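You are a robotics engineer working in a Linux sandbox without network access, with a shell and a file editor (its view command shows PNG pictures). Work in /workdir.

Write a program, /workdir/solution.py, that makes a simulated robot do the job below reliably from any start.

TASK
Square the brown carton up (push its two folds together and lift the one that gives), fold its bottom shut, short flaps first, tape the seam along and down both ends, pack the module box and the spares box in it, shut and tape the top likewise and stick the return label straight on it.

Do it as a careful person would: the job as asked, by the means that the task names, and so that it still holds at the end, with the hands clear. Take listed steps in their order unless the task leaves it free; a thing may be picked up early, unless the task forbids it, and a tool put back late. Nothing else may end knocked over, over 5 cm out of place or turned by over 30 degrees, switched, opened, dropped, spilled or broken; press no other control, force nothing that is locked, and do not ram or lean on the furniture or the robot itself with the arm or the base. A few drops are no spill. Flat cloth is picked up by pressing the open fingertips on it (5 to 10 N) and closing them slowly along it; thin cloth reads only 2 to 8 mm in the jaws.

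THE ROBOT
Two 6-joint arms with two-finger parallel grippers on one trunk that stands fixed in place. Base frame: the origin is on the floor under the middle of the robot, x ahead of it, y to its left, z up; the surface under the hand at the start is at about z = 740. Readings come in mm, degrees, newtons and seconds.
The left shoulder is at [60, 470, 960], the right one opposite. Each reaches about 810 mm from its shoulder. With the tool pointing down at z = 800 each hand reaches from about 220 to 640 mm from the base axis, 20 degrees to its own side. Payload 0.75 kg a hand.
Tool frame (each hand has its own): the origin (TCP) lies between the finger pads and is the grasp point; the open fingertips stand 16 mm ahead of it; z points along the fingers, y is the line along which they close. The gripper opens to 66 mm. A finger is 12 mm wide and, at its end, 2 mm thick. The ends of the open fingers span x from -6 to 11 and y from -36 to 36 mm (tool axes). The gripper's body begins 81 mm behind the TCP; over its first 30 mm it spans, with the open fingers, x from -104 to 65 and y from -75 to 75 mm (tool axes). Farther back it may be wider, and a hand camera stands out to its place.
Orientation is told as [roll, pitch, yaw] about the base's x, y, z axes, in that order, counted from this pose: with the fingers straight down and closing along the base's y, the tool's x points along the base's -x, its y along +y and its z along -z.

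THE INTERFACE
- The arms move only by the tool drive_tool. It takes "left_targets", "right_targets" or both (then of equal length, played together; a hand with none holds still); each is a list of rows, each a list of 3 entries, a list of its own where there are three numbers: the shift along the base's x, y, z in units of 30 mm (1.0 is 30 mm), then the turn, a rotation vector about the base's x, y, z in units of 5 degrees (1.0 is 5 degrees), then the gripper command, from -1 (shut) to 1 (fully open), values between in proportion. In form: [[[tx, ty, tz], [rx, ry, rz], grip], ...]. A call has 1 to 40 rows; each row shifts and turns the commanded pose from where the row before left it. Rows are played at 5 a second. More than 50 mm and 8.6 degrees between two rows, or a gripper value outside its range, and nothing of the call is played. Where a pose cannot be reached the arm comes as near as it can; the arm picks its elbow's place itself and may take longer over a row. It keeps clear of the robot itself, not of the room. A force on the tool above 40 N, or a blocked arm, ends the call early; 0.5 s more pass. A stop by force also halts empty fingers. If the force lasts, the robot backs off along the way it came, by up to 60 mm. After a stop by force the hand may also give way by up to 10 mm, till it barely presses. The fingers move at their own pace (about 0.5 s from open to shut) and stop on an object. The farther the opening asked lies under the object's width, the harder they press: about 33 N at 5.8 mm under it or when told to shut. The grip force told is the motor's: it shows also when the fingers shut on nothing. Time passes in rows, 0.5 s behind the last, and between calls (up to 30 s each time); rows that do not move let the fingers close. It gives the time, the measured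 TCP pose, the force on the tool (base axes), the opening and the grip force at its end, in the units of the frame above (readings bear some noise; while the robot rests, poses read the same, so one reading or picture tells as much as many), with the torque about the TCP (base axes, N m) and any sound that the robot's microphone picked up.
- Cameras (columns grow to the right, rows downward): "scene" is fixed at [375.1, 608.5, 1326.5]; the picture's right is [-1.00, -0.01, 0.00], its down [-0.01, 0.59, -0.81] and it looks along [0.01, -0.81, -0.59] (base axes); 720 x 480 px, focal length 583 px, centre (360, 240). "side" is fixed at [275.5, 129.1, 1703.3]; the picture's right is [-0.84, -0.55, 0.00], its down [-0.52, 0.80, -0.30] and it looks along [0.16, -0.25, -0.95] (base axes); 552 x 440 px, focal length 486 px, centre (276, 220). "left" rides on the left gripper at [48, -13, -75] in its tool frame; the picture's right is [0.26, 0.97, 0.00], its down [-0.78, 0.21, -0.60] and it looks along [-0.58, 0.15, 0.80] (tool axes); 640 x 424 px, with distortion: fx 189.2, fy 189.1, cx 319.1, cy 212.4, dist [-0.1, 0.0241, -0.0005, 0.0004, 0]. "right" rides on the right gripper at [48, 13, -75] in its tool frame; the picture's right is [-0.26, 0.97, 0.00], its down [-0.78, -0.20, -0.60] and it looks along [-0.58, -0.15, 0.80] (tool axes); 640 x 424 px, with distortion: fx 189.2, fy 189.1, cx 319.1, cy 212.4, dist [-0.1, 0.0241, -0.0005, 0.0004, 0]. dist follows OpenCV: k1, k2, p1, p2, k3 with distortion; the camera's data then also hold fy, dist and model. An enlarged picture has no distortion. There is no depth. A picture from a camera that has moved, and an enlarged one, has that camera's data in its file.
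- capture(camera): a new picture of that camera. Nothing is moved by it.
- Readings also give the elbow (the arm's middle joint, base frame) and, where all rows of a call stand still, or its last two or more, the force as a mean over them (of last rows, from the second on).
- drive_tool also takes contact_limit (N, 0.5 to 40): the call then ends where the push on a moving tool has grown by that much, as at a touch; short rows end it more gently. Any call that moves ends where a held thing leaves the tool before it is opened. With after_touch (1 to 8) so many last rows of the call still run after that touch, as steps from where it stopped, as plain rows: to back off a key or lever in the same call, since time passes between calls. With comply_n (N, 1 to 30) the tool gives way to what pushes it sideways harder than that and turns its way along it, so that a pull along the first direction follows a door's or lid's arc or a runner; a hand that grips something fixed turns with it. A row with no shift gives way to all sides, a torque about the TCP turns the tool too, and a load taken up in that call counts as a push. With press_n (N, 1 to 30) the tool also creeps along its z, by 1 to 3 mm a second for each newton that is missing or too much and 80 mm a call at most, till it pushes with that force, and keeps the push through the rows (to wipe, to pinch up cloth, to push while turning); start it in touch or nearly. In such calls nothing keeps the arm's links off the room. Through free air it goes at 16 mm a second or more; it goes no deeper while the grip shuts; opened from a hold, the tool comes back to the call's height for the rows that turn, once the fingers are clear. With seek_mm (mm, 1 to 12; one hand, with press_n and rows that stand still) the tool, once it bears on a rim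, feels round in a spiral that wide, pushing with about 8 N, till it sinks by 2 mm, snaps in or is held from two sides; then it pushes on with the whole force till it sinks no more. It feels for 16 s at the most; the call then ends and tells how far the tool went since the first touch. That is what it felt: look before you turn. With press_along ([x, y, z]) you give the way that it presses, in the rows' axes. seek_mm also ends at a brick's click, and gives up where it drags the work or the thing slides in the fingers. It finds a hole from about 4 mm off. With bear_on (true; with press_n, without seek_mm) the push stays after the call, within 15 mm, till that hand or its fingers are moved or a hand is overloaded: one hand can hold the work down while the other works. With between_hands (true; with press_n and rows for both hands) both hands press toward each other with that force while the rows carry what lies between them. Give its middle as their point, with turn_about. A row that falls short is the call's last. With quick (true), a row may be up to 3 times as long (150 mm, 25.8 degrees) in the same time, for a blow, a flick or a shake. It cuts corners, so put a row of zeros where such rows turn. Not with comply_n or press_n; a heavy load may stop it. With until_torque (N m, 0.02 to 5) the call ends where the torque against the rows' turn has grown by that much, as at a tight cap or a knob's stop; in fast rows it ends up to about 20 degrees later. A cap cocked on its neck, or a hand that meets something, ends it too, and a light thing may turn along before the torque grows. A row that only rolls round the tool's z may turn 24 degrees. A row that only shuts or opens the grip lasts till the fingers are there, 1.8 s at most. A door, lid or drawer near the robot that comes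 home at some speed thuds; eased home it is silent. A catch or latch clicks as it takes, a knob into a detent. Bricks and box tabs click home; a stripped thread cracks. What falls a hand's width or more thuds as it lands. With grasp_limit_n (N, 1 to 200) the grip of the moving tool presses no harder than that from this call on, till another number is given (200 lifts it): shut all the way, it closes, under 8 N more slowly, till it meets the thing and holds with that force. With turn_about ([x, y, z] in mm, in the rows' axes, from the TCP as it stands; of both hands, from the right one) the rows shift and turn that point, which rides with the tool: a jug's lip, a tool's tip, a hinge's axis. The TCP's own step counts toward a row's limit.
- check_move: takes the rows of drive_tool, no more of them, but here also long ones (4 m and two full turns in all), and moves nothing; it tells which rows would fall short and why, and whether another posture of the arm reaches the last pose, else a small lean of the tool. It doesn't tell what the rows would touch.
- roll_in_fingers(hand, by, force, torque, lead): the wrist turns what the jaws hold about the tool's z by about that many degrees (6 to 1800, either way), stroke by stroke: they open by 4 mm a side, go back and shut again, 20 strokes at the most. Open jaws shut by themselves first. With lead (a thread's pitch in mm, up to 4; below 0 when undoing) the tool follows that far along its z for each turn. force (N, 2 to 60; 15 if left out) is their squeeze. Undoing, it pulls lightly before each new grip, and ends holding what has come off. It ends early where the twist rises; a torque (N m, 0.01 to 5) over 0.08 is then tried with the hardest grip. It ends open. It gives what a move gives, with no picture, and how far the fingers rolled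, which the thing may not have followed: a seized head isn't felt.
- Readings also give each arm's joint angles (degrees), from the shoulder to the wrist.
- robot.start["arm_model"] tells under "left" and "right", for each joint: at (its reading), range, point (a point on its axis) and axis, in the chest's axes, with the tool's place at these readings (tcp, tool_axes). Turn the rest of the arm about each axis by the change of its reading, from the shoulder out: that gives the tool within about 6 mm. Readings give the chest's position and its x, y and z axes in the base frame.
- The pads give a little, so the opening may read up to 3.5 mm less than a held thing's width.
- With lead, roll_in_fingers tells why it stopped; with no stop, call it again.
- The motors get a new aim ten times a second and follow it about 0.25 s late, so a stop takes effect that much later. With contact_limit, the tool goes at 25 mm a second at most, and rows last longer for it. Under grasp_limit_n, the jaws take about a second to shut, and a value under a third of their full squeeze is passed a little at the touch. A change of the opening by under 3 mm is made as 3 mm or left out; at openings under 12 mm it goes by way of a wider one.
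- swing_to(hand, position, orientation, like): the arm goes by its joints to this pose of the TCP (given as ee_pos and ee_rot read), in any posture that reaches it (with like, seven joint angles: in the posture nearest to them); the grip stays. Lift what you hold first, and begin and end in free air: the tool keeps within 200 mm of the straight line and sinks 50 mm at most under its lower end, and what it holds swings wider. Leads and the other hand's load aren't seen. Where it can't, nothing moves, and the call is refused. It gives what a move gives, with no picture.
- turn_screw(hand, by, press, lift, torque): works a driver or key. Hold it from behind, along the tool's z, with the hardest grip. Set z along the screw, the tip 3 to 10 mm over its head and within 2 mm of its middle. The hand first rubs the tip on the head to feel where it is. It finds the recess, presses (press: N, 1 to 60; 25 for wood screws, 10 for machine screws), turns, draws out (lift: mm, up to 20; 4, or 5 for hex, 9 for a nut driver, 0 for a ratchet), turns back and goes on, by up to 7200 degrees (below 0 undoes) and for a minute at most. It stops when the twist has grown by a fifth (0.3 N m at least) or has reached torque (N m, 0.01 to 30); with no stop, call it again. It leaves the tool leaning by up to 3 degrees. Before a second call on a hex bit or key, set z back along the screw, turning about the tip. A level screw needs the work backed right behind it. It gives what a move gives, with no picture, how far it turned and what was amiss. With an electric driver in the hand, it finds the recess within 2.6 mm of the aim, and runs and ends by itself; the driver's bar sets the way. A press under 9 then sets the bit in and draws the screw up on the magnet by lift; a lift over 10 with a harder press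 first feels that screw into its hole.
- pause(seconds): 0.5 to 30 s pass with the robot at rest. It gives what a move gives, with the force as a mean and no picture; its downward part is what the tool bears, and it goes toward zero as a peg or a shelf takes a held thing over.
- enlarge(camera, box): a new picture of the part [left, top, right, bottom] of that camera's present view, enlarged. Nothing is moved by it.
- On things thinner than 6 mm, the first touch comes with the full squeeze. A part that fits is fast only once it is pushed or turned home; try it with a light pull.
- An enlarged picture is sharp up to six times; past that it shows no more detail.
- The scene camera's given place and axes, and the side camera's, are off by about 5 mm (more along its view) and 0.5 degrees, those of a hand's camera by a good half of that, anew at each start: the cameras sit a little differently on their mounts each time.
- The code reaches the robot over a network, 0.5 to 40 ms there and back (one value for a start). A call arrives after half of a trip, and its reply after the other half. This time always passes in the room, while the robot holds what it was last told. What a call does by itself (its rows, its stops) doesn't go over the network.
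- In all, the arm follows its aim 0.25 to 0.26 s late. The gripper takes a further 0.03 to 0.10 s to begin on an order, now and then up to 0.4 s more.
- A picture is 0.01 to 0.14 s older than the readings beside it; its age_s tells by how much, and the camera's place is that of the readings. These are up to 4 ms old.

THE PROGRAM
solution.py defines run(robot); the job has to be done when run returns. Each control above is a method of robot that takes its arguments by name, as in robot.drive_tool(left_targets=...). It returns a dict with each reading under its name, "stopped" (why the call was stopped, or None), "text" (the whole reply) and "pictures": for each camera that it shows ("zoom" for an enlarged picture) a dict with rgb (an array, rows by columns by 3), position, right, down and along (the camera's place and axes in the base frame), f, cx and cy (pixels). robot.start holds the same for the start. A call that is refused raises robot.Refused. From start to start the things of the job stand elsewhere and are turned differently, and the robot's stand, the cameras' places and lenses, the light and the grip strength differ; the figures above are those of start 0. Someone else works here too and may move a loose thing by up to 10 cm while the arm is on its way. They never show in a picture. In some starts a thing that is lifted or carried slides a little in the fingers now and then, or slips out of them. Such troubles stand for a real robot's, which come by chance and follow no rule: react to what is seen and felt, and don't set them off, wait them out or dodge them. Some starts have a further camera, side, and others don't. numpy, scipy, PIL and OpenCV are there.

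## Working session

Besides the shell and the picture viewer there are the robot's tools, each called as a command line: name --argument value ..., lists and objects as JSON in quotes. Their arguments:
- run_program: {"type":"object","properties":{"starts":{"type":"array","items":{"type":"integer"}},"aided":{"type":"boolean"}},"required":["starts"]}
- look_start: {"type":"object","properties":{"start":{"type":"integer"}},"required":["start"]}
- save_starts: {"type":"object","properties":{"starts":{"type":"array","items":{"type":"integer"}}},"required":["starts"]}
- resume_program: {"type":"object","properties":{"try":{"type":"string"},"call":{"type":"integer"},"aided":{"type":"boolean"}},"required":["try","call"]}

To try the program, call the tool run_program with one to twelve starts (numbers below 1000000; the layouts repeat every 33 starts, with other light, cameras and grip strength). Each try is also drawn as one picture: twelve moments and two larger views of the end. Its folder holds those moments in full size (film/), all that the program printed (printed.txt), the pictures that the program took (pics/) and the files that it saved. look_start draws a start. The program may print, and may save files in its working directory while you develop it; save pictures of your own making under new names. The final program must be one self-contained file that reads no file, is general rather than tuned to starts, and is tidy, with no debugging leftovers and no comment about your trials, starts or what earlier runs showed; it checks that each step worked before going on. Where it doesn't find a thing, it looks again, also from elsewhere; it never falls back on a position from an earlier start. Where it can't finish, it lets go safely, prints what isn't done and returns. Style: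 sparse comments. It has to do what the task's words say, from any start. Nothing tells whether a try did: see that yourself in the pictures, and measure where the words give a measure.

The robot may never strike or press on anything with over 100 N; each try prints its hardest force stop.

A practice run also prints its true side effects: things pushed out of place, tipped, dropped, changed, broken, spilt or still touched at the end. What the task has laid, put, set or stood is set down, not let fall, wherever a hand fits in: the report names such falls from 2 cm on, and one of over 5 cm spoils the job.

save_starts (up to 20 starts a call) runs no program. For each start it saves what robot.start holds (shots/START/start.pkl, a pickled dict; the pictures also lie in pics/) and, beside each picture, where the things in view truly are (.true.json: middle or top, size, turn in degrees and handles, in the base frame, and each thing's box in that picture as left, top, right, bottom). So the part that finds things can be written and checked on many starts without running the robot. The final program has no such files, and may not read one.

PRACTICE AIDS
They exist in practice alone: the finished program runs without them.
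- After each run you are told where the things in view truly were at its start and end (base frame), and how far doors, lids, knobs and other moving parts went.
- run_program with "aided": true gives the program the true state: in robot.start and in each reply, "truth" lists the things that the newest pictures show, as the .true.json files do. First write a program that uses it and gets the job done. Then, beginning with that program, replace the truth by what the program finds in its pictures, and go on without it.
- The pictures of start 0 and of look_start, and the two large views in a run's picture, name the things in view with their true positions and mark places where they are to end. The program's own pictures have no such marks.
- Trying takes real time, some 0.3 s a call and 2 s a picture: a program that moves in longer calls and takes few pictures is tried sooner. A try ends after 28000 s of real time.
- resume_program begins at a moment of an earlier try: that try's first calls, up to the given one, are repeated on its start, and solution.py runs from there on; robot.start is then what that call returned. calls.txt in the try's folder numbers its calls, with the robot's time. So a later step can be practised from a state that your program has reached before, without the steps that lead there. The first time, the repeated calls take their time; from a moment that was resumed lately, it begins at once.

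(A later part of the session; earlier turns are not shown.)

run_program --starts '[47,48,50,53,22,25]' --aided true

```text
start 47: the program ran to its end; ended at 1169 s after 644 calls; force stops 0; side effects: none; picture: runs/122_start47/film.png
truly, at the start (base frame, mm): module box middle [405.0, 75.0, 755.0], turned -4.0 degrees; brown carton inside top [455.0, -80.0, 813.0], turned -97.0 degrees; spares box middle [330.0, 221.0, 756.0], turned 124.0 degrees; return label middle [472.0, 193.0, 815.0], turned -95.0 degrees; brown carton back bottom flap middle [396.0, -213.0, 751.0], turned to 0.0 degrees (shut 90.0, open 0.0); brown carton front bottom flap middle [413.0, -75.0, 742.0], turned to 0.0 degrees (shut 90.0, open 0.0); brown carton left bottom flap middle [421.0, -45.0, 748.0], turned to 0.0 degrees (shut 90.0, open 0.0); brown carton right bottom flap middle [396.0, -244.0, 744.0], turned to -0.0 degrees (shut 90.0, open 0.0); label feeder middle [505.0, 190.0, 777.0], turned -95.0 degrees; brown carton back wall middle [479.0, -224.0, 751.0], turned to 178.0 degrees (shut 90.0, open 0.0); brown carton left wall middle [500.0, -55.0, 748.0], turned to 2.0 degrees (shut 90.0, open 0.0); brown carton right wall middle [475.0, -254.0, 744.0], turned to 2.0 degrees (shut 90.0, open 0.0); brown carton back top flap middle [562.0, -235.0, 751.0], turned to 0.0 degrees (shut 90.0, open 0.0); brown carton front top flap middle [580.0, -96.0, 742.0], turned to 0.0 degrees (shut 90.0, open 0.0); brown carton left top flap middle [580.0, -66.0, 748.0], turned to 0.0 degrees (shut 90.0, open 0.0); brown carton right top flap middle [554.0, -264.0, 744.0], turned to -0.0 degrees (shut 90.0, open 0.0)
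truly, at the end (base frame, mm): brown carton middle [463.0, -124.0, 790.0], turned -45.0 degrees; module box middle [409.0, -174.0, 762.0], turned 135.0 degrees; brown carton inside top [412.0, -175.0, 748.0], turned -45.0 degrees; spares box middle [408.0, -172.0, 793.0], turned 134.0 degrees; return label middle [389.0, -198.0, 840.0], turned -135.0 degrees; brown carton left top flap middle [364.0, -127.0, 834.0], turned to 89.9 degrees (shut 90.0, open 0.0); brown carton back top flap middle [384.0, -198.0, 838.0], turned to 90.2 degrees (shut 90.0, open 0.0); brown carton front top flap middle [438.0, -149.0, 838.0], turned to 90.2 degrees (shut 90.0, open 0.0); brown carton left wall middle [339.0, -101.0, 790.0], turned to 91.0 degrees (shut 90.0, open 0.0); brown carton back wall middle [359.0, -223.0, 790.0], turned to 89.0 degrees (shut 90.0, open 0.0); brown carton right top flap middle [458.0, -220.0, 834.0], turned to 89.9 degrees (shut 90.0, open 0.0); brown carton left bottom flap middle [364.0, -127.0, 745.0], turned to 89.7 degrees (shut 90.0, open 0.0); brown carton right wall middle [482.0, -247.0, 790.0], turned to 91.0 degrees (shut 90.0, open 0.0); brown carton back bottom flap middle [384.0, -198.0, 742.0], turned to 90.0 degrees (shut 90.0, open 0.0); brown carton front bottom flap middle [438.0, -149.0, 742.0], turned to 90.0 degrees (shut 90.0, open 0.0); blue tape gun middle [424.0, -414.0, 769.0], turned 0.0 degrees
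truly, parts that move: brown carton back bottom flap turns from 90 (shut) to 0 (open) degrees: 0 at the start, 0 to 90.4 on the way, 90 at the end; brown carton front bottom flap turns from 90 (shut) to 0 (open) degrees: 0 at the start, 0 to 90.4 on the way, 90 at the end; brown carton left bottom flap turns from 90 (shut) to 0 (open) degrees: 0 at the start, 0 to 109.3 on the way, 89.7 at the end; brown carton right bottom flap turns from 90 (shut) to 0 (open) degrees: -0 at the start, -0 to 106.8 on the way, 89.7 at the end; brown carton back wall turns from 90 (shut) to 0 (open) degrees: 178 at the start, 45 to 178 on the way, 89 at the end; brown carton left wall turns from 90 (shut) to 0 (open) degrees: 2 at the start, 2 to 135 on the way, 91 at the end; brown carton right wall turns from 90 (shut) to 0 (open) degrees: 2 at the start, 2 to 135 on the way, 91 at the end; brown carton back top flap turns from 90 (shut) to 0 (open) degrees: 0 at the start, -58.9 to 90.4 on the way, 90.2 at the end

start 48: the program ran to its end; ended at 1613 s after 862 calls; force stops 2, the hardest at 40 N; side effects: none; picture: runs/122_start48/film.png
truly, at the start (base frame, mm): brown carton middle [319.0, -3.0, 742.0], turned -101.0 degrees; module box middle [344.0, 173.0, 755.0], turned 1.0 degrees; brown carton inside top [278.0, 5.0, 813.0], turned -101.0 degrees; spares box middle [273.0, 297.0, 756.0], turned 134.0 degrees; return label middle [503.0, 219.0, 815.0], turned -114.0 degrees; brown carton left wall middle [325.0, 26.0, 748.0], turned to 2.0 degrees (shut 90.0, open 0.0); brown carton left top flap middle [404.0, 11.0, 748.0], turned to 0.0 degrees (shut 90.0, open 0.0); brown carton front top flap middle [402.0, -20.0, 742.0], turned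 to 0.0 degrees (shut 90.0, open 0.0); brown carton left bottom flap middle [247.0, 42.0, 748.0], turned to 0.0 degrees (shut 90.0, open 0.0); brown carton front bottom flap middle [237.0, 13.0, 742.0], turned to 0.0 degrees (shut 90.0, open 0.0); brown carton back wall middle [292.0, -141.0, 751.0], turned to 178.0 degrees (shut 90.0, open 0.0); guide pin middle [390.0, 460.0, 753.0], turned -87.0 degrees; brown carton back top flap middle [374.0, -157.0, 751.0], turned to 0.0 degrees (shut 90.0, open 0.0); power socket middle [325.0, 460.0, 749.0], turned 3.0 degrees; guide pin middle [450.0, 460.0, 753.0], turned -95.0 degrees; brown carton back bottom flap middle [210.0, -124.0, 751.0], turned to 0.0 degrees (shut 90.0, open 0.0)
truly, at the end (base frame, mm): brown carton middle [317.0, -192.0, 790.0], turned 134.0 degrees; module box middle [365.0, -145.0, 762.0], turned 133.0 degrees; brown carton inside top [368.0, -142.0, 748.0], turned 134.0 degrees; spares box middle [363.0, -140.0, 793.0], turned 134.0 degrees; return label middle [344.0, -164.0, 840.0], turned -134.0 degrees; brown carton right top flap middle [323.0, -97.0, 834.0], turned to 89.9 degrees (shut 90.0, open 0.0); brown carton front top flap middle [342.0, -167.0, 838.0], turned to 90.3 degrees (shut 90.0, open 0.0); brown carton back top flap middle [397.0, -119.0, 838.0], turned to 90.3 degrees (shut 90.0, open 0.0); brown carton right wall middle [299.0, -70.0, 790.0], turned to 91.7 degrees (shut 90.0, open 0.0); brown carton left top flap middle [417.0, -190.0, 834.0], turned to 89.9 degrees (shut 90.0, open 0.0); brown carton back wall middle [422.0, -95.0, 790.0], turned to 88.3 degrees (shut 90.0, open 0.0); brown carton left wall middle [441.0, -216.0, 790.0], turned to 91.7 degrees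 (shut 90.0, open 0.0); brown carton front bottom flap middle [342.0, -167.0, 742.0], turned to 90.0 degrees (shut 90.0, open 0.0); brown carton back bottom flap middle [397.0, -119.0, 742.0], turned to 90.0 degrees (shut 90.0, open 0.0); brown carton left bottom flap middle [417.0, -190.0, 745.0], turned to 89.7 degrees (shut 90.0, open 0.0); blue tape gun middle [393.0, -365.0, 769.0], turned 6.0 degrees
truly, parts that move: brown carton left wall turns from 90 (shut) to 0 (open) degrees: 2 at the start, 2 to 135 on the way, 91.7 at the end; brown carton left top flap turns from 90 (shut) to 0 (open) degrees: 0 at the start, 0 to 105.3 on the way, 89.9 at the end; brown carton front top flap turns from 90 (shut) to 0 (open) degrees: 0 at the start, -57.9 to 90.4 on the way, 90.3 at the end; brown carton left bottom flap turns from 90 (shut) to 0 (open) degrees: 0 at the start, 0 to 108.7 on the way, 89.7 at the end; brown carton front bottom flap turns from 90 (shut) to 0 (open) degrees: 0 at the start, 0 to 90.4 on the way, 90 at the end; brown carton back wall turns from 90 (shut) to 0 (open) degrees: 178 at the start, 45 to 178 on the way, 88.3 at the end; brown carton back top flap turns from 90 (shut) to 0 (open) degrees: 0 at the start, -56.8 to 90.4 on the way, 90.3 at the end; brown carton back bottom flap turns from 90 (shut) to 0 (open) degrees: 0 at the start, 0 to 90.4 on the way, 90 at the end
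[604] 8 stopped in row 3 (right hand): the force on the tool passed its limit at 40 N (the readings are from after the
[688] 8 stopped in row 3 (right hand): the force on the tool passed its limit at 40 N (the readings are from after the

start 50: the program ran to its end; ended at 1369 s after 713 calls; force stops 6, the hardest at 40 N; side effects: rc gun is still touched; picture: runs/122_start50/film.png
truly, at the start (base frame, mm): brown carton middle [433.0, 13.0, 742.0], turned -86.0 degrees; module box middle [448.0, 164.0, 755.0], turned -178.0 degrees; brown carton inside top [391.0, 11.0, 813.0], turned -86.0 degrees; spares box middle [479.0, 275.0, 756.0], turned -153.0 degrees; return label middle [582.0, 251.0, 815.0], turned -87.0 degrees; brown carton back bottom flap middle [359.0, -132.0, 751.0], turned to 0.0 degrees (shut 90.0, open 0.0); brown carton front bottom flap middle [350.0, 8.0, 742.0], turned to 0.0 degrees (shut 90.0, open 0.0); brown carton left bottom flap middle [352.0, 38.0, 748.0], turned to 0.0 degrees (shut 90.0, open 0.0); brown carton back wall middle [443.0, -126.0, 751.0], turned to 178.0 degrees (shut 90.0, open 0.0); brown carton right bottom flap middle [365.0, -161.0, 744.0], turned to -0.0 degrees (shut 90.0, open 0.0); brown carton left wall middle [431.0, 44.0, 748.0], turned to 2.0 degrees (shut 90.0, open 0.0); brown carton right wall middle [445.0, -156.0, 744.0], turned to 2.0 degrees (shut 90.0, open 0.0); brown carton back top flap middle [526.0, -121.0, 751.0], turned to 0.0 degrees (shut 90.0, open 0.0); brown carton front top flap middle [517.0, 19.0, 742.0], turned to 0.0 degrees (shut 90.0, open 0.0); brown carton left top flap middle [511.0, 49.0, 748.0], turned to 0.0 degrees (shut 90.0, open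 0.0); brown carton right top flap middle [524.0, -151.0, 744.0], turned to -0.0 degrees (shut 90.0, open 0.0)
truly, at the end (base frame, mm): brown carton middle [340.0, -133.0, 859.0], turned -46.0 degrees; module box middle [441.0, 371.0, 755.0], turned -180.0 degrees; brown carton inside top [391.0, -83.0, 901.0], turned -46.0 degrees; spares box middle [479.0, 275.0, 756.0], turned -153.0 degrees; return label middle [582.0, 251.0, 815.0], turned -87.0 degrees; blue tape gun middle [205.0, 95.0, 1018.0], turned -36.0 degrees; brown carton left wall middle [319.0, -8.0, 859.0], turned to 92.0 degrees (shut 90.0, open 0.0); brown carton left bottom flap middle [344.0, -32.0, 903.0], turned to 90.0 degrees (shut 90.0, open 0.0); guide pin middle [440.0, 510.0, 753.0], turned -87.0 degrees; power socket middle [375.0, 510.0, 749.0], turned 3.0 degrees; brown carton left top flap middle [319.0, -8.0, 779.0], turned to -0.0 degrees (shut 90.0, open 0.0); label feeder middle [615.0, 252.0, 777.0], turned -87.0 degrees; brown carton back bottom flap middle [414.0, -54.0, 907.0], turned to 90.3 degrees (shut 90.0, open 0.0); guide pin middle [500.0, 510.0, 753.0], turned -95.0 degrees; brown carton front bottom flap middle [366.0, -108.0, 907.0], turned to 90.3 degrees (shut 90.0, open 0.0); capacitor middle [370.0, 565.0, 753.0], turned -95.0 degrees
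truly, parts that move: brown carton back bottom flap turns from 90 (shut) to 0 (open) degrees: 0 at the start, 0 to 90.4 on the way, 90.3 at the end; brown carton front bottom flap turns from 90 (shut) to 0 (open) degrees: 0 at the start, -0.7 to 90.4 on the way, 90.3 at the end; brown carton left bottom flap turns from 90 (shut) to 0 (open) degrees: 0 at the start, 0 to 104.6 on the way, 90 at the end; brown carton back wall turns from 90 (shut) to 0 (open) degrees: 178 at the start, 45 to 178 on the way, 88 at the end; brown carton right bottom flap turns from 90 (shut) to 0 (open) degrees: -0 at the start, -0 to 108.9 on the way, 90 at the end; brown carton left wall turns from 90 (shut) to 0 (open) degrees: 2 at the start, 2 to 135 on the way, 92 at the end; brown carton right wall turns from 90 (shut) to 0 (open) degrees: 2 at the start, 2 to 135 on the way, 92 at the end; brown carton back top flap turns from 90 (shut) to 0 (open) degrees: 0 at the start, -4.6 to 3.8 on the way, 1.3 at the end
[289] 3 the tape has not run from end to end
[367] 3 stopped in row 3 (right hand): the force on the tool passed its limit at 40 N (the readings are from after the
[452] 3 stopped in row 3 (right hand): the force on the tool passed its limit at 40 N (the readings are from after the
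[537] 3 stopped in row 3 (right hand): the force on the tool passed its limit at 40 N (the readings are from after the
[621] 3 stopped in row 3 (right hand): the force on the tool passed its limit at 40 N (the readings are from after the
[706] 3 stopped in row 3 (right hand): the force on the tool passed its limit at 40 N (the readings are from after the
Not done 3

start 53: the program ran to its end; ended at 1191 s after 655 calls; force stops 0; side effects: none; picture: runs/122_start53/film.png
truly, at the start (base frame, mm): brown carton middle [402.0, -32.0, 742.0], turned -115.0 degrees; module box middle [347.0, 155.0, 755.0], turned -180.0 degrees; brown carton inside top [364.0, -14.0, 813.0], turned -115.0 degrees; spares box middle [354.0, 368.0, 756.0], turned 65.0 degrees; return label middle [486.0, 223.0, 815.0], turned -104.0 degrees; label feeder middle [518.0, 215.0, 777.0], turned -104.0 degrees; brown carton front bottom flap middle [326.0, 4.0, 742.0], turned to 0.0 degrees (shut 90.0, open 0.0); brown carton left bottom flap middle [343.0, 29.0, 748.0], turned to 0.0 degrees (shut 90.0, open 0.0); guide pin middle [450.0, 460.0, 753.0], turned -95.0 degrees; brown carton back bottom flap middle [266.0, -123.0, 751.0], turned to 0.0 degrees (shut 90.0, open 0.0); guide pin middle [390.0, 460.0, 753.0], turned -87.0 degrees; brown carton left wall middle [415.0, -5.0, 748.0], turned to 2.0 degrees (shut 90.0, open 0.0); brown carton back wall middle [342.0, -159.0, 751.0], turned to 178.0 degrees (shut 90.0, open 0.0); magnet foot middle [445.0, 515.0, 750.0], turned -86.0 degrees; power socket middle [325.0, 460.0, 749.0], turned 3.0 degrees; magnet foot middle [385.0, 515.0, 750.0], turned -88.0 degrees
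truly, at the end (base frame, mm): brown carton middle [424.0, -123.0, 790.0], turned -47.0 degrees; module box middle [365.0, -172.0, 762.0], turned -49.0 degrees; brown carton inside top [371.0, -172.0, 748.0], turned -47.0 degrees; spares box middle [366.0, -173.0, 793.0], turned -49.0 degrees; return label middle [345.0, -191.0, 840.0], turned -137.0 degrees; brown carton left top flap middle [324.0, -122.0, 834.0], turned to 89.9 degrees (shut 90.0, open 0.0); brown carton back top flap middle [342.0, -193.0, 838.0], turned to 90.3 degrees (shut 90.0, open 0.0); brown carton front top flap middle [398.0, -147.0, 838.0], turned to 90.2 degrees (shut 90.0, open 0.0); brown carton left wall middle [301.0, -95.0, 790.0], turned to 91.6 degrees (shut 90.0, open 0.0); brown carton back wall middle [315.0, -217.0, 790.0], turned to 88.4 degrees (shut 90.0, open 0.0); brown carton right top flap middle [415.0, -218.0, 834.0], turned to 89.9 degrees (shut 90.0, open 0.0); brown carton left bottom flap middle [324.0, -122.0, 745.0], turned to 89.7 degrees (shut 90.0, open 0.0); brown carton right wall middle [439.0, -245.0, 790.0], turned to 91.6 degrees (shut 90.0, open 0.0); brown carton back bottom flap middle [342.0, -193.0, 742.0], turned to 90.0 degrees (shut 90.0, open 0.0); brown carton front bottom flap middle [398.0, -147.0, 742.0], turned to 90.0 degrees (shut 90.0, open 0.0); blue tape gun middle [489.0, -405.0, 769.0], turned 0.0 degrees
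truly, parts that move: brown carton front bottom flap turns from 90 (shut) to 0 (open) degrees: 0 at the start, 0 to 90.4 on the way, 90 at the end; brown carton left bottom flap turns from 90 (shut) to 0 (open) degrees: 0 at the start, 0 to 108.2 on the way, 89.7 at the end; brown carton back bottom flap turns from 90 (shut) to 0 (open) degrees: 0 at the start, 0 to 90.4 on the way, 90 at the end; brown carton left wall turns from 90 (shut) to 0 (open) degrees: 2 at the start, 2 to 135 on the way, 91.6 at the end; brown carton back wall turns from 90 (shut) to 0 (open) degrees: 178 at the start, 45 to 178 on the way, 88.4 at the end; brown carton back top flap turns from 90 (shut) to 0 (open) degrees: 0 at the start, -59 to 90.4 on the way, 90.3 at the end; brown carton front top flap turns from 90 (shut) to 0 (open) degrees: 0 at the start, -57 to 90.4 on the way, 90.2 at the end; brown carton left top flap turns from 90 (shut) to 0 (open) degrees: 0 at the start, -1.2 to 102.5 on the way, 89.9 at the end

start 22: the program ran to its end; ended at 1228 s after 667 calls; force stops 0; side effects: none; picture: runs/122_start22/film.png
truly, at the start (base frame, mm): brown carton middle [388.0, -74.0, 742.0], turned -103.0 degrees; module box middle [344.0, 84.0, 755.0], turned 176.0 degrees; brown carton inside top [347.0, -64.0, 813.0], turned -103.0 degrees; spares box middle [330.0, 173.0, 756.0], turned -158.0 degrees; return label middle [488.0, 211.0, 815.0], turned -102.0 degrees; label feeder middle [520.0, 204.0, 777.0], turned -102.0 degrees; brown carton back bottom flap middle [273.0, -190.0, 751.0], turned to 0.0 degrees (shut 90.0, open 0.0); brown carton back wall middle [355.0, -210.0, 751.0], turned to 178.0 degrees (shut 90.0, open 0.0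); brown carton front bottom flap middle [306.0, -54.0, 742.0], turned to 0.0 degrees (shut 90.0, open 0.0); brown carton left bottom flap middle [317.0, -26.0, 748.0], turned to 0.0 degrees (shut 90.0, open 0.0); guide pin middle [390.0, 410.0, 753.0], turned -87.0 degrees; brown carton left wall middle [395.0, -44.0, 748.0], turned to 2.0 degrees (shut 90.0, open 0.0); guide pin middle [450.0, 410.0, 753.0], turned -95.0 degrees; brown carton right bottom flap middle [270.0, -220.0, 744.0], turned to -0.0 degrees (shut 90.0, open 0.0); power socket middle [325.0, 410.0, 749.0], turned 3.0 degrees; brown carton right wall middle [348.0, -239.0, 744.0], turned to 2.0 degrees (shut 90.0, open 0.0)
truly, at the end (base frame, mm): brown carton middle [435.0, -115.0, 790.0], turned -46.0 degrees; module box middle [381.0, -168.0, 762.0], turned -46.0 degrees; spares box middle [382.0, -166.0, 793.0], turned 134.0 degrees; return label middle [354.0, -188.0, 840.0], turned -138.0 degrees; brown carton left top flap middle [336.0, -118.0, 834.0], turned to 89.9 degrees (shut 90.0, open 0.0); brown carton back top flap middle [356.0, -189.0, 838.0], turned to 90.2 degrees (shut 90.0, open 0.0); brown carton front top flap middle [410.0, -140.0, 838.0], turned to 90.2 degrees (shut 90.0, open 0.0); brown carton left wall middle [312.0, -92.0, 790.0], turned to 91.1 degrees (shut 90.0, open 0.0); brown carton back wall middle [330.0, -214.0, 790.0], turned to 88.9 degrees (shut 90.0, open 0.0); brown carton right top flap middle [429.0, -211.0, 834.0], turned to 89.9 degrees (shut 90.0, open 0.0); brown carton right wall middle [454.0, -237.0, 790.0], turned to 91.1 degrees (shut 90.0, open 0.0); brown carton left bottom flap middle [336.0, -118.0, 745.0], turned to 89.7 degrees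 (shut 90.0, open 0.0); brown carton back bottom flap middle [356.0, -189.0, 742.0], turned to 90.0 degrees (shut 90.0, open 0.0); brown carton front bottom flap middle [410.0, -140.0, 742.0], turned to 90.0 degrees (shut 90.0, open 0.0); blue tape gun middle [448.0, -436.0, 769.0], turned -5.0 degrees; label feeder middle [520.0, 204.0, 777.0], turned -102.0 degrees
truly, parts that move: brown carton back bottom flap turns from 90 (shut) to 0 (open) degrees: 0 at the start, 0 to 90.4 on the way, 90 at the end; brown carton back wall turns from 90 (shut) to 0 (open) degrees: 178 at the start, 45 to 178 on the way, 88.9 at the end; brown carton front bottom flap turns from 90 (shut) to 0 (open) degrees: 0 at the start, 0 to 90.4 on the way, 90 at the end; brown carton left bottom flap turns from 90 (shut) to 0 (open) degrees: 0 at the start, 0 to 109.4 on the way, 89.7 at the end; brown carton left wall turns from 90 (shut) to 0 (open) degrees: 2 at the start, 2 to 135 on the way, 91.1 at the end; brown carton right bottom flap turns from 90 (shut) to 0 (open) degrees: -0 at the start, -0 to 106.5 on the way, 89.7 at the end; brown carton right wall turns from 90 (shut) to 0 (open) degrees: 2 at the start, 2 to 135 on the way, 91.1 at the end; brown carton back top flap turns from 90 (shut) to 0 (open) degrees: 0 at the start, -59.1 to 90.3 on the way, 90.2 at the end

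start 25: the program ran to its end; ended at 1367 s after 673 calls; force stops 6, the hardest at 40 N; side effects: none; picture: runs/122_start25/film.png
truly, at the start (base frame, mm): brown carton middle [320.0, 15.0, 742.0], turned -103.0 degrees; module box middle [320.0, 196.0, 755.0], turned -2.0 degrees; brown carton inside top [279.0, 25.0, 813.0], turned -103.0 degrees; spares box middle [300.0, 300.0, 756.0], turned -22.0 degrees; return label middle [462.0, 329.0, 815.0], turned -106.0 degrees; brown carton left wall middle [327.0, 45.0, 748.0], turned to 2.0 degrees (shut 90.0, open 0.0); brown carton left bottom flap middle [249.0, 62.0, 748.0], turned to 0.0 degrees (shut 90.0, open 0.0); brown carton front bottom flap middle [239.0, 34.0, 742.0], turned to 0.0 degrees (shut 90.0, open 0.0); brown carton back wall middle [290.0, -121.0, 751.0], turned to 178.0 degrees (shut 90.0, open 0.0); brown carton left top flap middle [405.0, 28.0, 748.0], turned to 0.0 degrees (shut 90.0, open 0.0); brown carton back bottom flap middle [208.0, -103.0, 751.0], turned to 0.0 degrees (shut 90.0, open 0.0); brown carton front top flap middle [402.0, -3.0, 742.0], turned to 0.0 degrees (shut 90.0, open 0.0); brown carton back top flap middle [372.0, -139.0, 751.0], turned to 0.0 degrees (shut 90.0, open 0.0); power socket middle [325.0, 510.0, 749.0], turned 3.0 degrees; guide pin middle [390.0, 510.0, 753.0], turned -87.0 degrees; label feeder middle [494.0, 320.0, 777.0], turned -106.0 degrees
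truly, at the end (base frame, mm): brown carton middle [307.0, -166.0, 859.0], turned -49.0 degrees; module box middle [312.0, 417.0, 755.0], turned 0.0 degrees; brown carton inside top [361.0, -118.0, 901.0], turned -49.0 degrees; spares box middle [300.0, 300.0, 756.0], turned -22.0 degrees; return label middle [462.0, 329.0, 815.0], turned -106.0 degrees; blue tape gun middle [443.0, -285.0, 769.0], turned 2.0 degrees; brown carton right wall middle [427.0, -194.0, 859.0], turned to 90.6 degrees (shut 90.0, open 0.0); brown carton right top flap middle [427.0, -194.0, 779.0], turned to -0.0 degrees (shut 90.0, open 0.0); brown carton front top flap middle [307.0, -165.0, 775.0], turned to 0.7 degrees (shut 90.0, open 0.0); brown carton front bottom flap middle [333.0, -142.0, 907.0], turned to 90.3 degrees (shut 90.0, open 0.0); brown carton back bottom flap middle [387.0, -93.0, 907.0], turned to 90.3 degrees (shut 90.0, open 0.0); brown carton back wall middle [414.0, -70.0, 859.0], turned to 89.4 degrees (shut 90.0, open 0.0); brown carton back top flap middle [413.0, -70.0, 775.0], turned to 0.8 degrees (shut 90.0, open 0.0); label feeder middle [494.0, 320.0, 777.0], turned -106.0 degrees; brown carton left bottom flap middle [317.0, -68.0, 903.0], turned to 90.0 degrees (shut 90.0, open 0.0); brown carton left wall middle [293.0, -41.0, 859.0], turned to 90.6 degrees (shut 90.0, open 0.0)
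truly, parts that move: brown carton left wall turns from 90 (shut) to 0 (open) degrees: 2 at the start, 2 to 135 on the way, 90.6 at the end; brown carton left bottom flap turns from 90 (shut) to 0 (open) degrees: 0 at the start, 0 to 102.4 on the way, 90 at the end; brown carton front bottom flap turns from 90 (shut) to 0 (open) degrees: 0 at the start, 0 to 90.4 on the way, 90.3 at the end; brown carton back wall turns from 90 (shut) to 0 (open) degrees: 178 at the start, 45 to 178 on the way, 89.4 at the end; brown carton left top flap turns from 90 (shut) to 0 (open) degrees: 0 at the start, 0 to 0 on the way, -0 at the end; brown carton back bottom flap turns from 90 (shut) to 0 (open) degrees: 0 at the start, -0.5 to 90.4 on the way, 90.3 at the end; brown carton front top flap turns from 90 (shut) to 0 (open) degrees: 0 at the start, -2.9 to 8 on the way, 0.7 at the end; brown carton back top flap turns from 90 (shut) to 0 (open) degrees: 0 at the start, -3.8 to 4.4 on the way, 0.8 at the end
[244] 3 stopped in row 3 (right hand): the force on the tool passed its limit at 40 N (the readings are from after the
[327] 3 stopped in row 3 (right hand): the force on the tool passed its limit at 40 N (the readings are from after the
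[408] 3 stopped in row 3 (right hand): the force on the tool passed its limit at 40 N (the readings are from after the
[492] 3 stopped in row 3 (right hand): the force on the tool passed its limit at 40 N (the readings are from after the
[576] 3 stopped in row 3 (right hand): the force on the tool passed its limit at 40 N (the readings are from after the
[661] 3 stopped in row 3 (right hand): the force on the tool passed its limit at 40 N (the readings are from after the
Not done 3
```

```bash
cd /workdir; ./S 6 | grep -v "label" | cut -c1-170 | awk '!s[substr($0,7)]++'; W=170 ./L 122_start25 222 245; echo; W=170 ./L 122_start50 262 290 | grep "tape\|HELD"; echo;  W=170 ./L 122_start48 596 605
```

```text
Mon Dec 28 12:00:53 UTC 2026
== 122_start48 0@0 1@26 2@156 3@177 4@309 5@336 6@367 7@428 8@490 9@787 10@813 11@862 
[604] TROUBLE stopped in row 3 (right hand): the force on the tool passed its limit at 40 N  seal:1781 g:2113 tape:1767 go:801 check:816
== 122_start25 0@0 1@26 2@115 3@140 
== 122_start50 0@0 1@26 2@121 3@158 
[289] TROUBLE the tape has not run from end to end seal:1790
== 122_start22 0@0 1@26 2@147 3@172 4@288 5@315 6@347 7@409 8@471 9@591 10@616 11@667 
== 122_start53 0@0 1@26 2@124 3@149 4@267 5@294 6@326 7@389 8@458 9@581 10@605 11@655 
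== 122_start47 0@0 1@26 2@121 3@142 4@259 5@286 6@318 7@382 8@445 9@567 10@593 11@644 
[223] HELD tape gun m0.82 [0.6 0.7 -2.9] [0.5 -1.2 0.1] err centre [3 1 -6] handle [3 2 -6]
[224] tape:1744 r [542 -312 995] e[-2 -1 -1] 1d F[-2 1 -1] w21.7
[225] tape:1745 r [543 -311 994] e[-1 0 -2] 1d F[0 0 -1] w21.7
[226] tape:1745 r [546 -311 996] e[1 0 1] F[-6 -1 -3] w21.7
[227] tape:1745 r [544 -311 994] e[0 0 -2] F[3 0 -2] w21.7
[228] tape:1746 r [533 -298 993] e[0 0 -3] F[16 0 -6] w21.7
[229] tape:1748 l [334 -76 914] e[8 6 1] 2d F[-2 3 20] o | r [528 -295 994] e[-5 3 -1] 1d F[18 -4 -5] w21.8 heard: rip
[230] tape:1749 r [529 -294 1026] e[-4 4 -2] 2d F[7 -3 -11] w21.8 heard: rip
[231] tape:1750 l [334 -76 914] e[8 6 1] 2d F[2 -2 20] o | r [526 -288 1062] e[1 0 -3] F[4 -1 -10] w21.8 heard: rip
[232] tape:1752 r [494 -251 1073] e[1 1 0] F[13 2 -2] w21.7
[233] tape:1753 r [493 -253 1071] e[1 -1 -2] F[12 2 4] w21.7
[234] tape:1754 r [426 -179 1083] e[-4 4 -4] 1d F[9 4 5] w21.7 heard: rip, rip
[235] tape:1755 l [326 -81 940] e[-1 1 -3] 1d F[1 -2 -7] o
[236] tape:1756 l [359 -36 945] e[3 1 2] F[-8 9 0] w33.0
[237] tape:1757 l [358 -36 915] e[1 0 4] F[1 -1 6] w33.1
[238] tape:1758 l [358 -36 915] e[2 0 3] 1d F[2 -2 20] w33.3
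[239] tape:1759 r [234 31 1067] e[-12 8 -2] 3d F[0 -11 -3] w21.7 heard: rip, rip, rip, rip
[240] tape:1760 l [359 -35 914] e[3 1 3] 1d F[5 -5 23] w33.1 | r [200 77 1023] e[-1 3 7] 1d F[2 -11 -4] w21.7
[241] tape:1762 r [208 69 1020] e[0 2 5] 1d F[-7 24 -2] w21.7 heard: rip
[242] tape:1763 r [198 73 1008] e[-10 6 24] 6d F[-6 6 10] w21.7
[243] tape:1764 r [188 88 990] e[-3 3 6] 1d F[2 -18 -5] w21.7
[244] tape:1767 r [192 80 972] e[-202 222 -181] 55d F[1 -13 -4] w21.7 stopped: stopped in row 3 (right hand): the force on the tool passed its limit at 40 N 
[244] TROUBLE stopped in row 3 (right hand): the force on the tool passed its limit at 40 N 

[262] tape:1749 r [592 -227 1020] e[-3 4 -8] 2d F[7 -2 -11] w22.8
[263] tape:1750 l [366 -45 913] e[8 7 0] 1d F[0 5 17] o | r [588 -223 1057] e[2 1 -7] 1d F[12 2 -5] w22.5
[264] tape:1752 r [551 -189 1070] e[3 4 -2] 1d F[20 6 2] w22.0
[265] tape:1753 r [552 -194 1068] e[4 -1 -4] 1d F[18 5 8] w21.8
[266] tape:1754 r [475 -127 1081] e[-1 7 -5] 2d F[14 6 6] w21.8 heard: snap
[267] tape:1755 l [357 -52 939] e[-2 1 -4] F[-1 0 -7] o
[268] tape:1756 l [383 0 943] e[3 2 0] 1d F[-9 8 0] w33.0
[269] tape:1757 l [384 -3 915] e[3 -1 4] 1d F[2 -1 6] w33.0
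[270] tape:1758 l [384 -2 914] e[4 0 3] 1d F[6 -4 24] w33.0
[271] tape:1759 r [256 50 1065] e[-7 10 -3] 2d F[1 -14 -1] w22.0 heard: rip, rip, rip
[272] tape:1760 l [384 1 914] e[3 3 2] 1d F[11 -8 24] w33.8 | r [212 86 1016] e[1 4 2] 1d F[1 -1 -1] w21.8
[273] tape:1762 r [221 79 1014] e[3 3 0] 1d F[-6 26 -4] w22.0 heard: rip
[274] tape:1763 r [222 77 990] e[4 0 7] 2d F[-5 5 2] w22.0 heard: rip
[275] tape:1764 r [197 95 986] e[-2 2 3] F[3 -19 -4] w22.0
[276] tape:1767 r [441 -96 1156] e[7 3 4] F[-10 -9 -13] w22.0 heard: snap
[289] TROUBLE the tape has not run from end to end seal:1790

[596] tape:1756 l [367 -59 875] e[2 1 1] F[-8 9 2] w33.1
[597] tape:1757 l [367 -60 848] e[1 0 5] F[1 0 8] w33.4
[598] tape:1758 l [367 -60 847] e[1 0 4] 1d F[1 0 24] w32.7
[599] tape:1759 r [250 3 995] e[-4 7 -4] 2d F[0 -11 0] w22.0 heard: rip, rip, rip, rip
[600] tape:1760 l [367 -60 847] e[1 0 4] 2d F[2 -1 25] w32.7 | r [212 48 948] e[3 3 3] 1d F[2 -15 -3] w21.7
[601] tape:1762 r [218 39 948] e[2 1 2] 2d F[-5 22 -6] w22.0 heard: rip
[602] tape:1763 r [221 37 922] e[5 -2 7] 2d F[-4 5 1] w22.4 heard: rip
[603] tape:1764 r [201 59 916] e[2 1 2] F[2 -18 -4] w22.4
[604] tape:1767 r [212 42 907] e[-190 209 -175] 54d F[0 -10 -4] w22.4 stopped: stopped in row 3 (right hand): the force on the tool passed its limit at 40 N 
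[604] TROUBLE stopped in row 3 (right hand): the force on the tool passed its limit at 40 N 
```

```bash
cd /workdir; ls; wc -l src/*.py; cat b.sh; cat S; cat L
```

```text
L
S
__pycache__
b.sh
dev
mont.py
pics
runs
shots
solution.py
src
start0
   242 src/arm.py
   194 src/base.py
   152 src/hook.py
   574 src/job.py
   137 src/know.py
   133 src/plan.py
   205 src/see.py
   187 src/shape.py
    24 src/t_sv.py
    90 src/view.py
   225 src/ways.py
  2163 total
#!/bin/bash
# b.sh "python settings" [run call]  -> solution.py with hooks; with run+call embeds the state for resume
cd /workdir/src; cat base.py view.py shape.py see.py arm.py ways.py plan.py know.py job.py hook.py > ../solution.py; echo "$1" >> ../solution.py
if [ -n "$2" ]; then python3 - "$2" "$3" <<'P'
import sys, pickle, zlib, base64, glob
S = pickle.load(open(glob.glob(f'/workdir/runs/{sys.argv[1]}*/log.pkl')[0], 'rb'))[1]
s = [s for s in S.values() if pickle.loads(s)[0] == int(sys.argv[2])][0]
open('/workdir/solution.py', 'a').write(f'Dev.STATE = {base64.b64encode(zlib.compress(s))!r}\n'); print('resume at call', pickle.loads(s)[0])
P
fi
python3 -m py_compile ../solution.py; python3 -m pyflakes ../solution.py 2>/dev/null | grep -v "imported but\|redefinition"
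#!/bin/bash
# S n : steps and troubles of the last n runs
cd /workdir; date; for r in $(ls -t runs | head -$1); do echo "== $r $(grep STEP runs/$r/log.txt | sed 's/\[\([0-9]*\)\] STEP \([0-9]*\).*/\2@\1/' | tr '\n' ' ')"; grep "TROUB\|CRASH\|HELD label\|SEE label \[" runs/$r/log.txt | sed 's/(the readings are from//' | cut -c1-190; done
#!/bin/bash
# L run from [to]
awk -v a=${2:-0} -v b=${3:-9999} '{n=substr($1,2)+0; if (n>=a && n<=b) print}' runs/$1*/log.txt | grep -v "tour:" | sed -e 's/ 0d / /g; s/-0\b/0/g; s/ w0.0//g; s/w66.0/o/g; s/w65.[0-9]/o/g; s/(the readings are.*//' | cut -c1-${W:-200}
```

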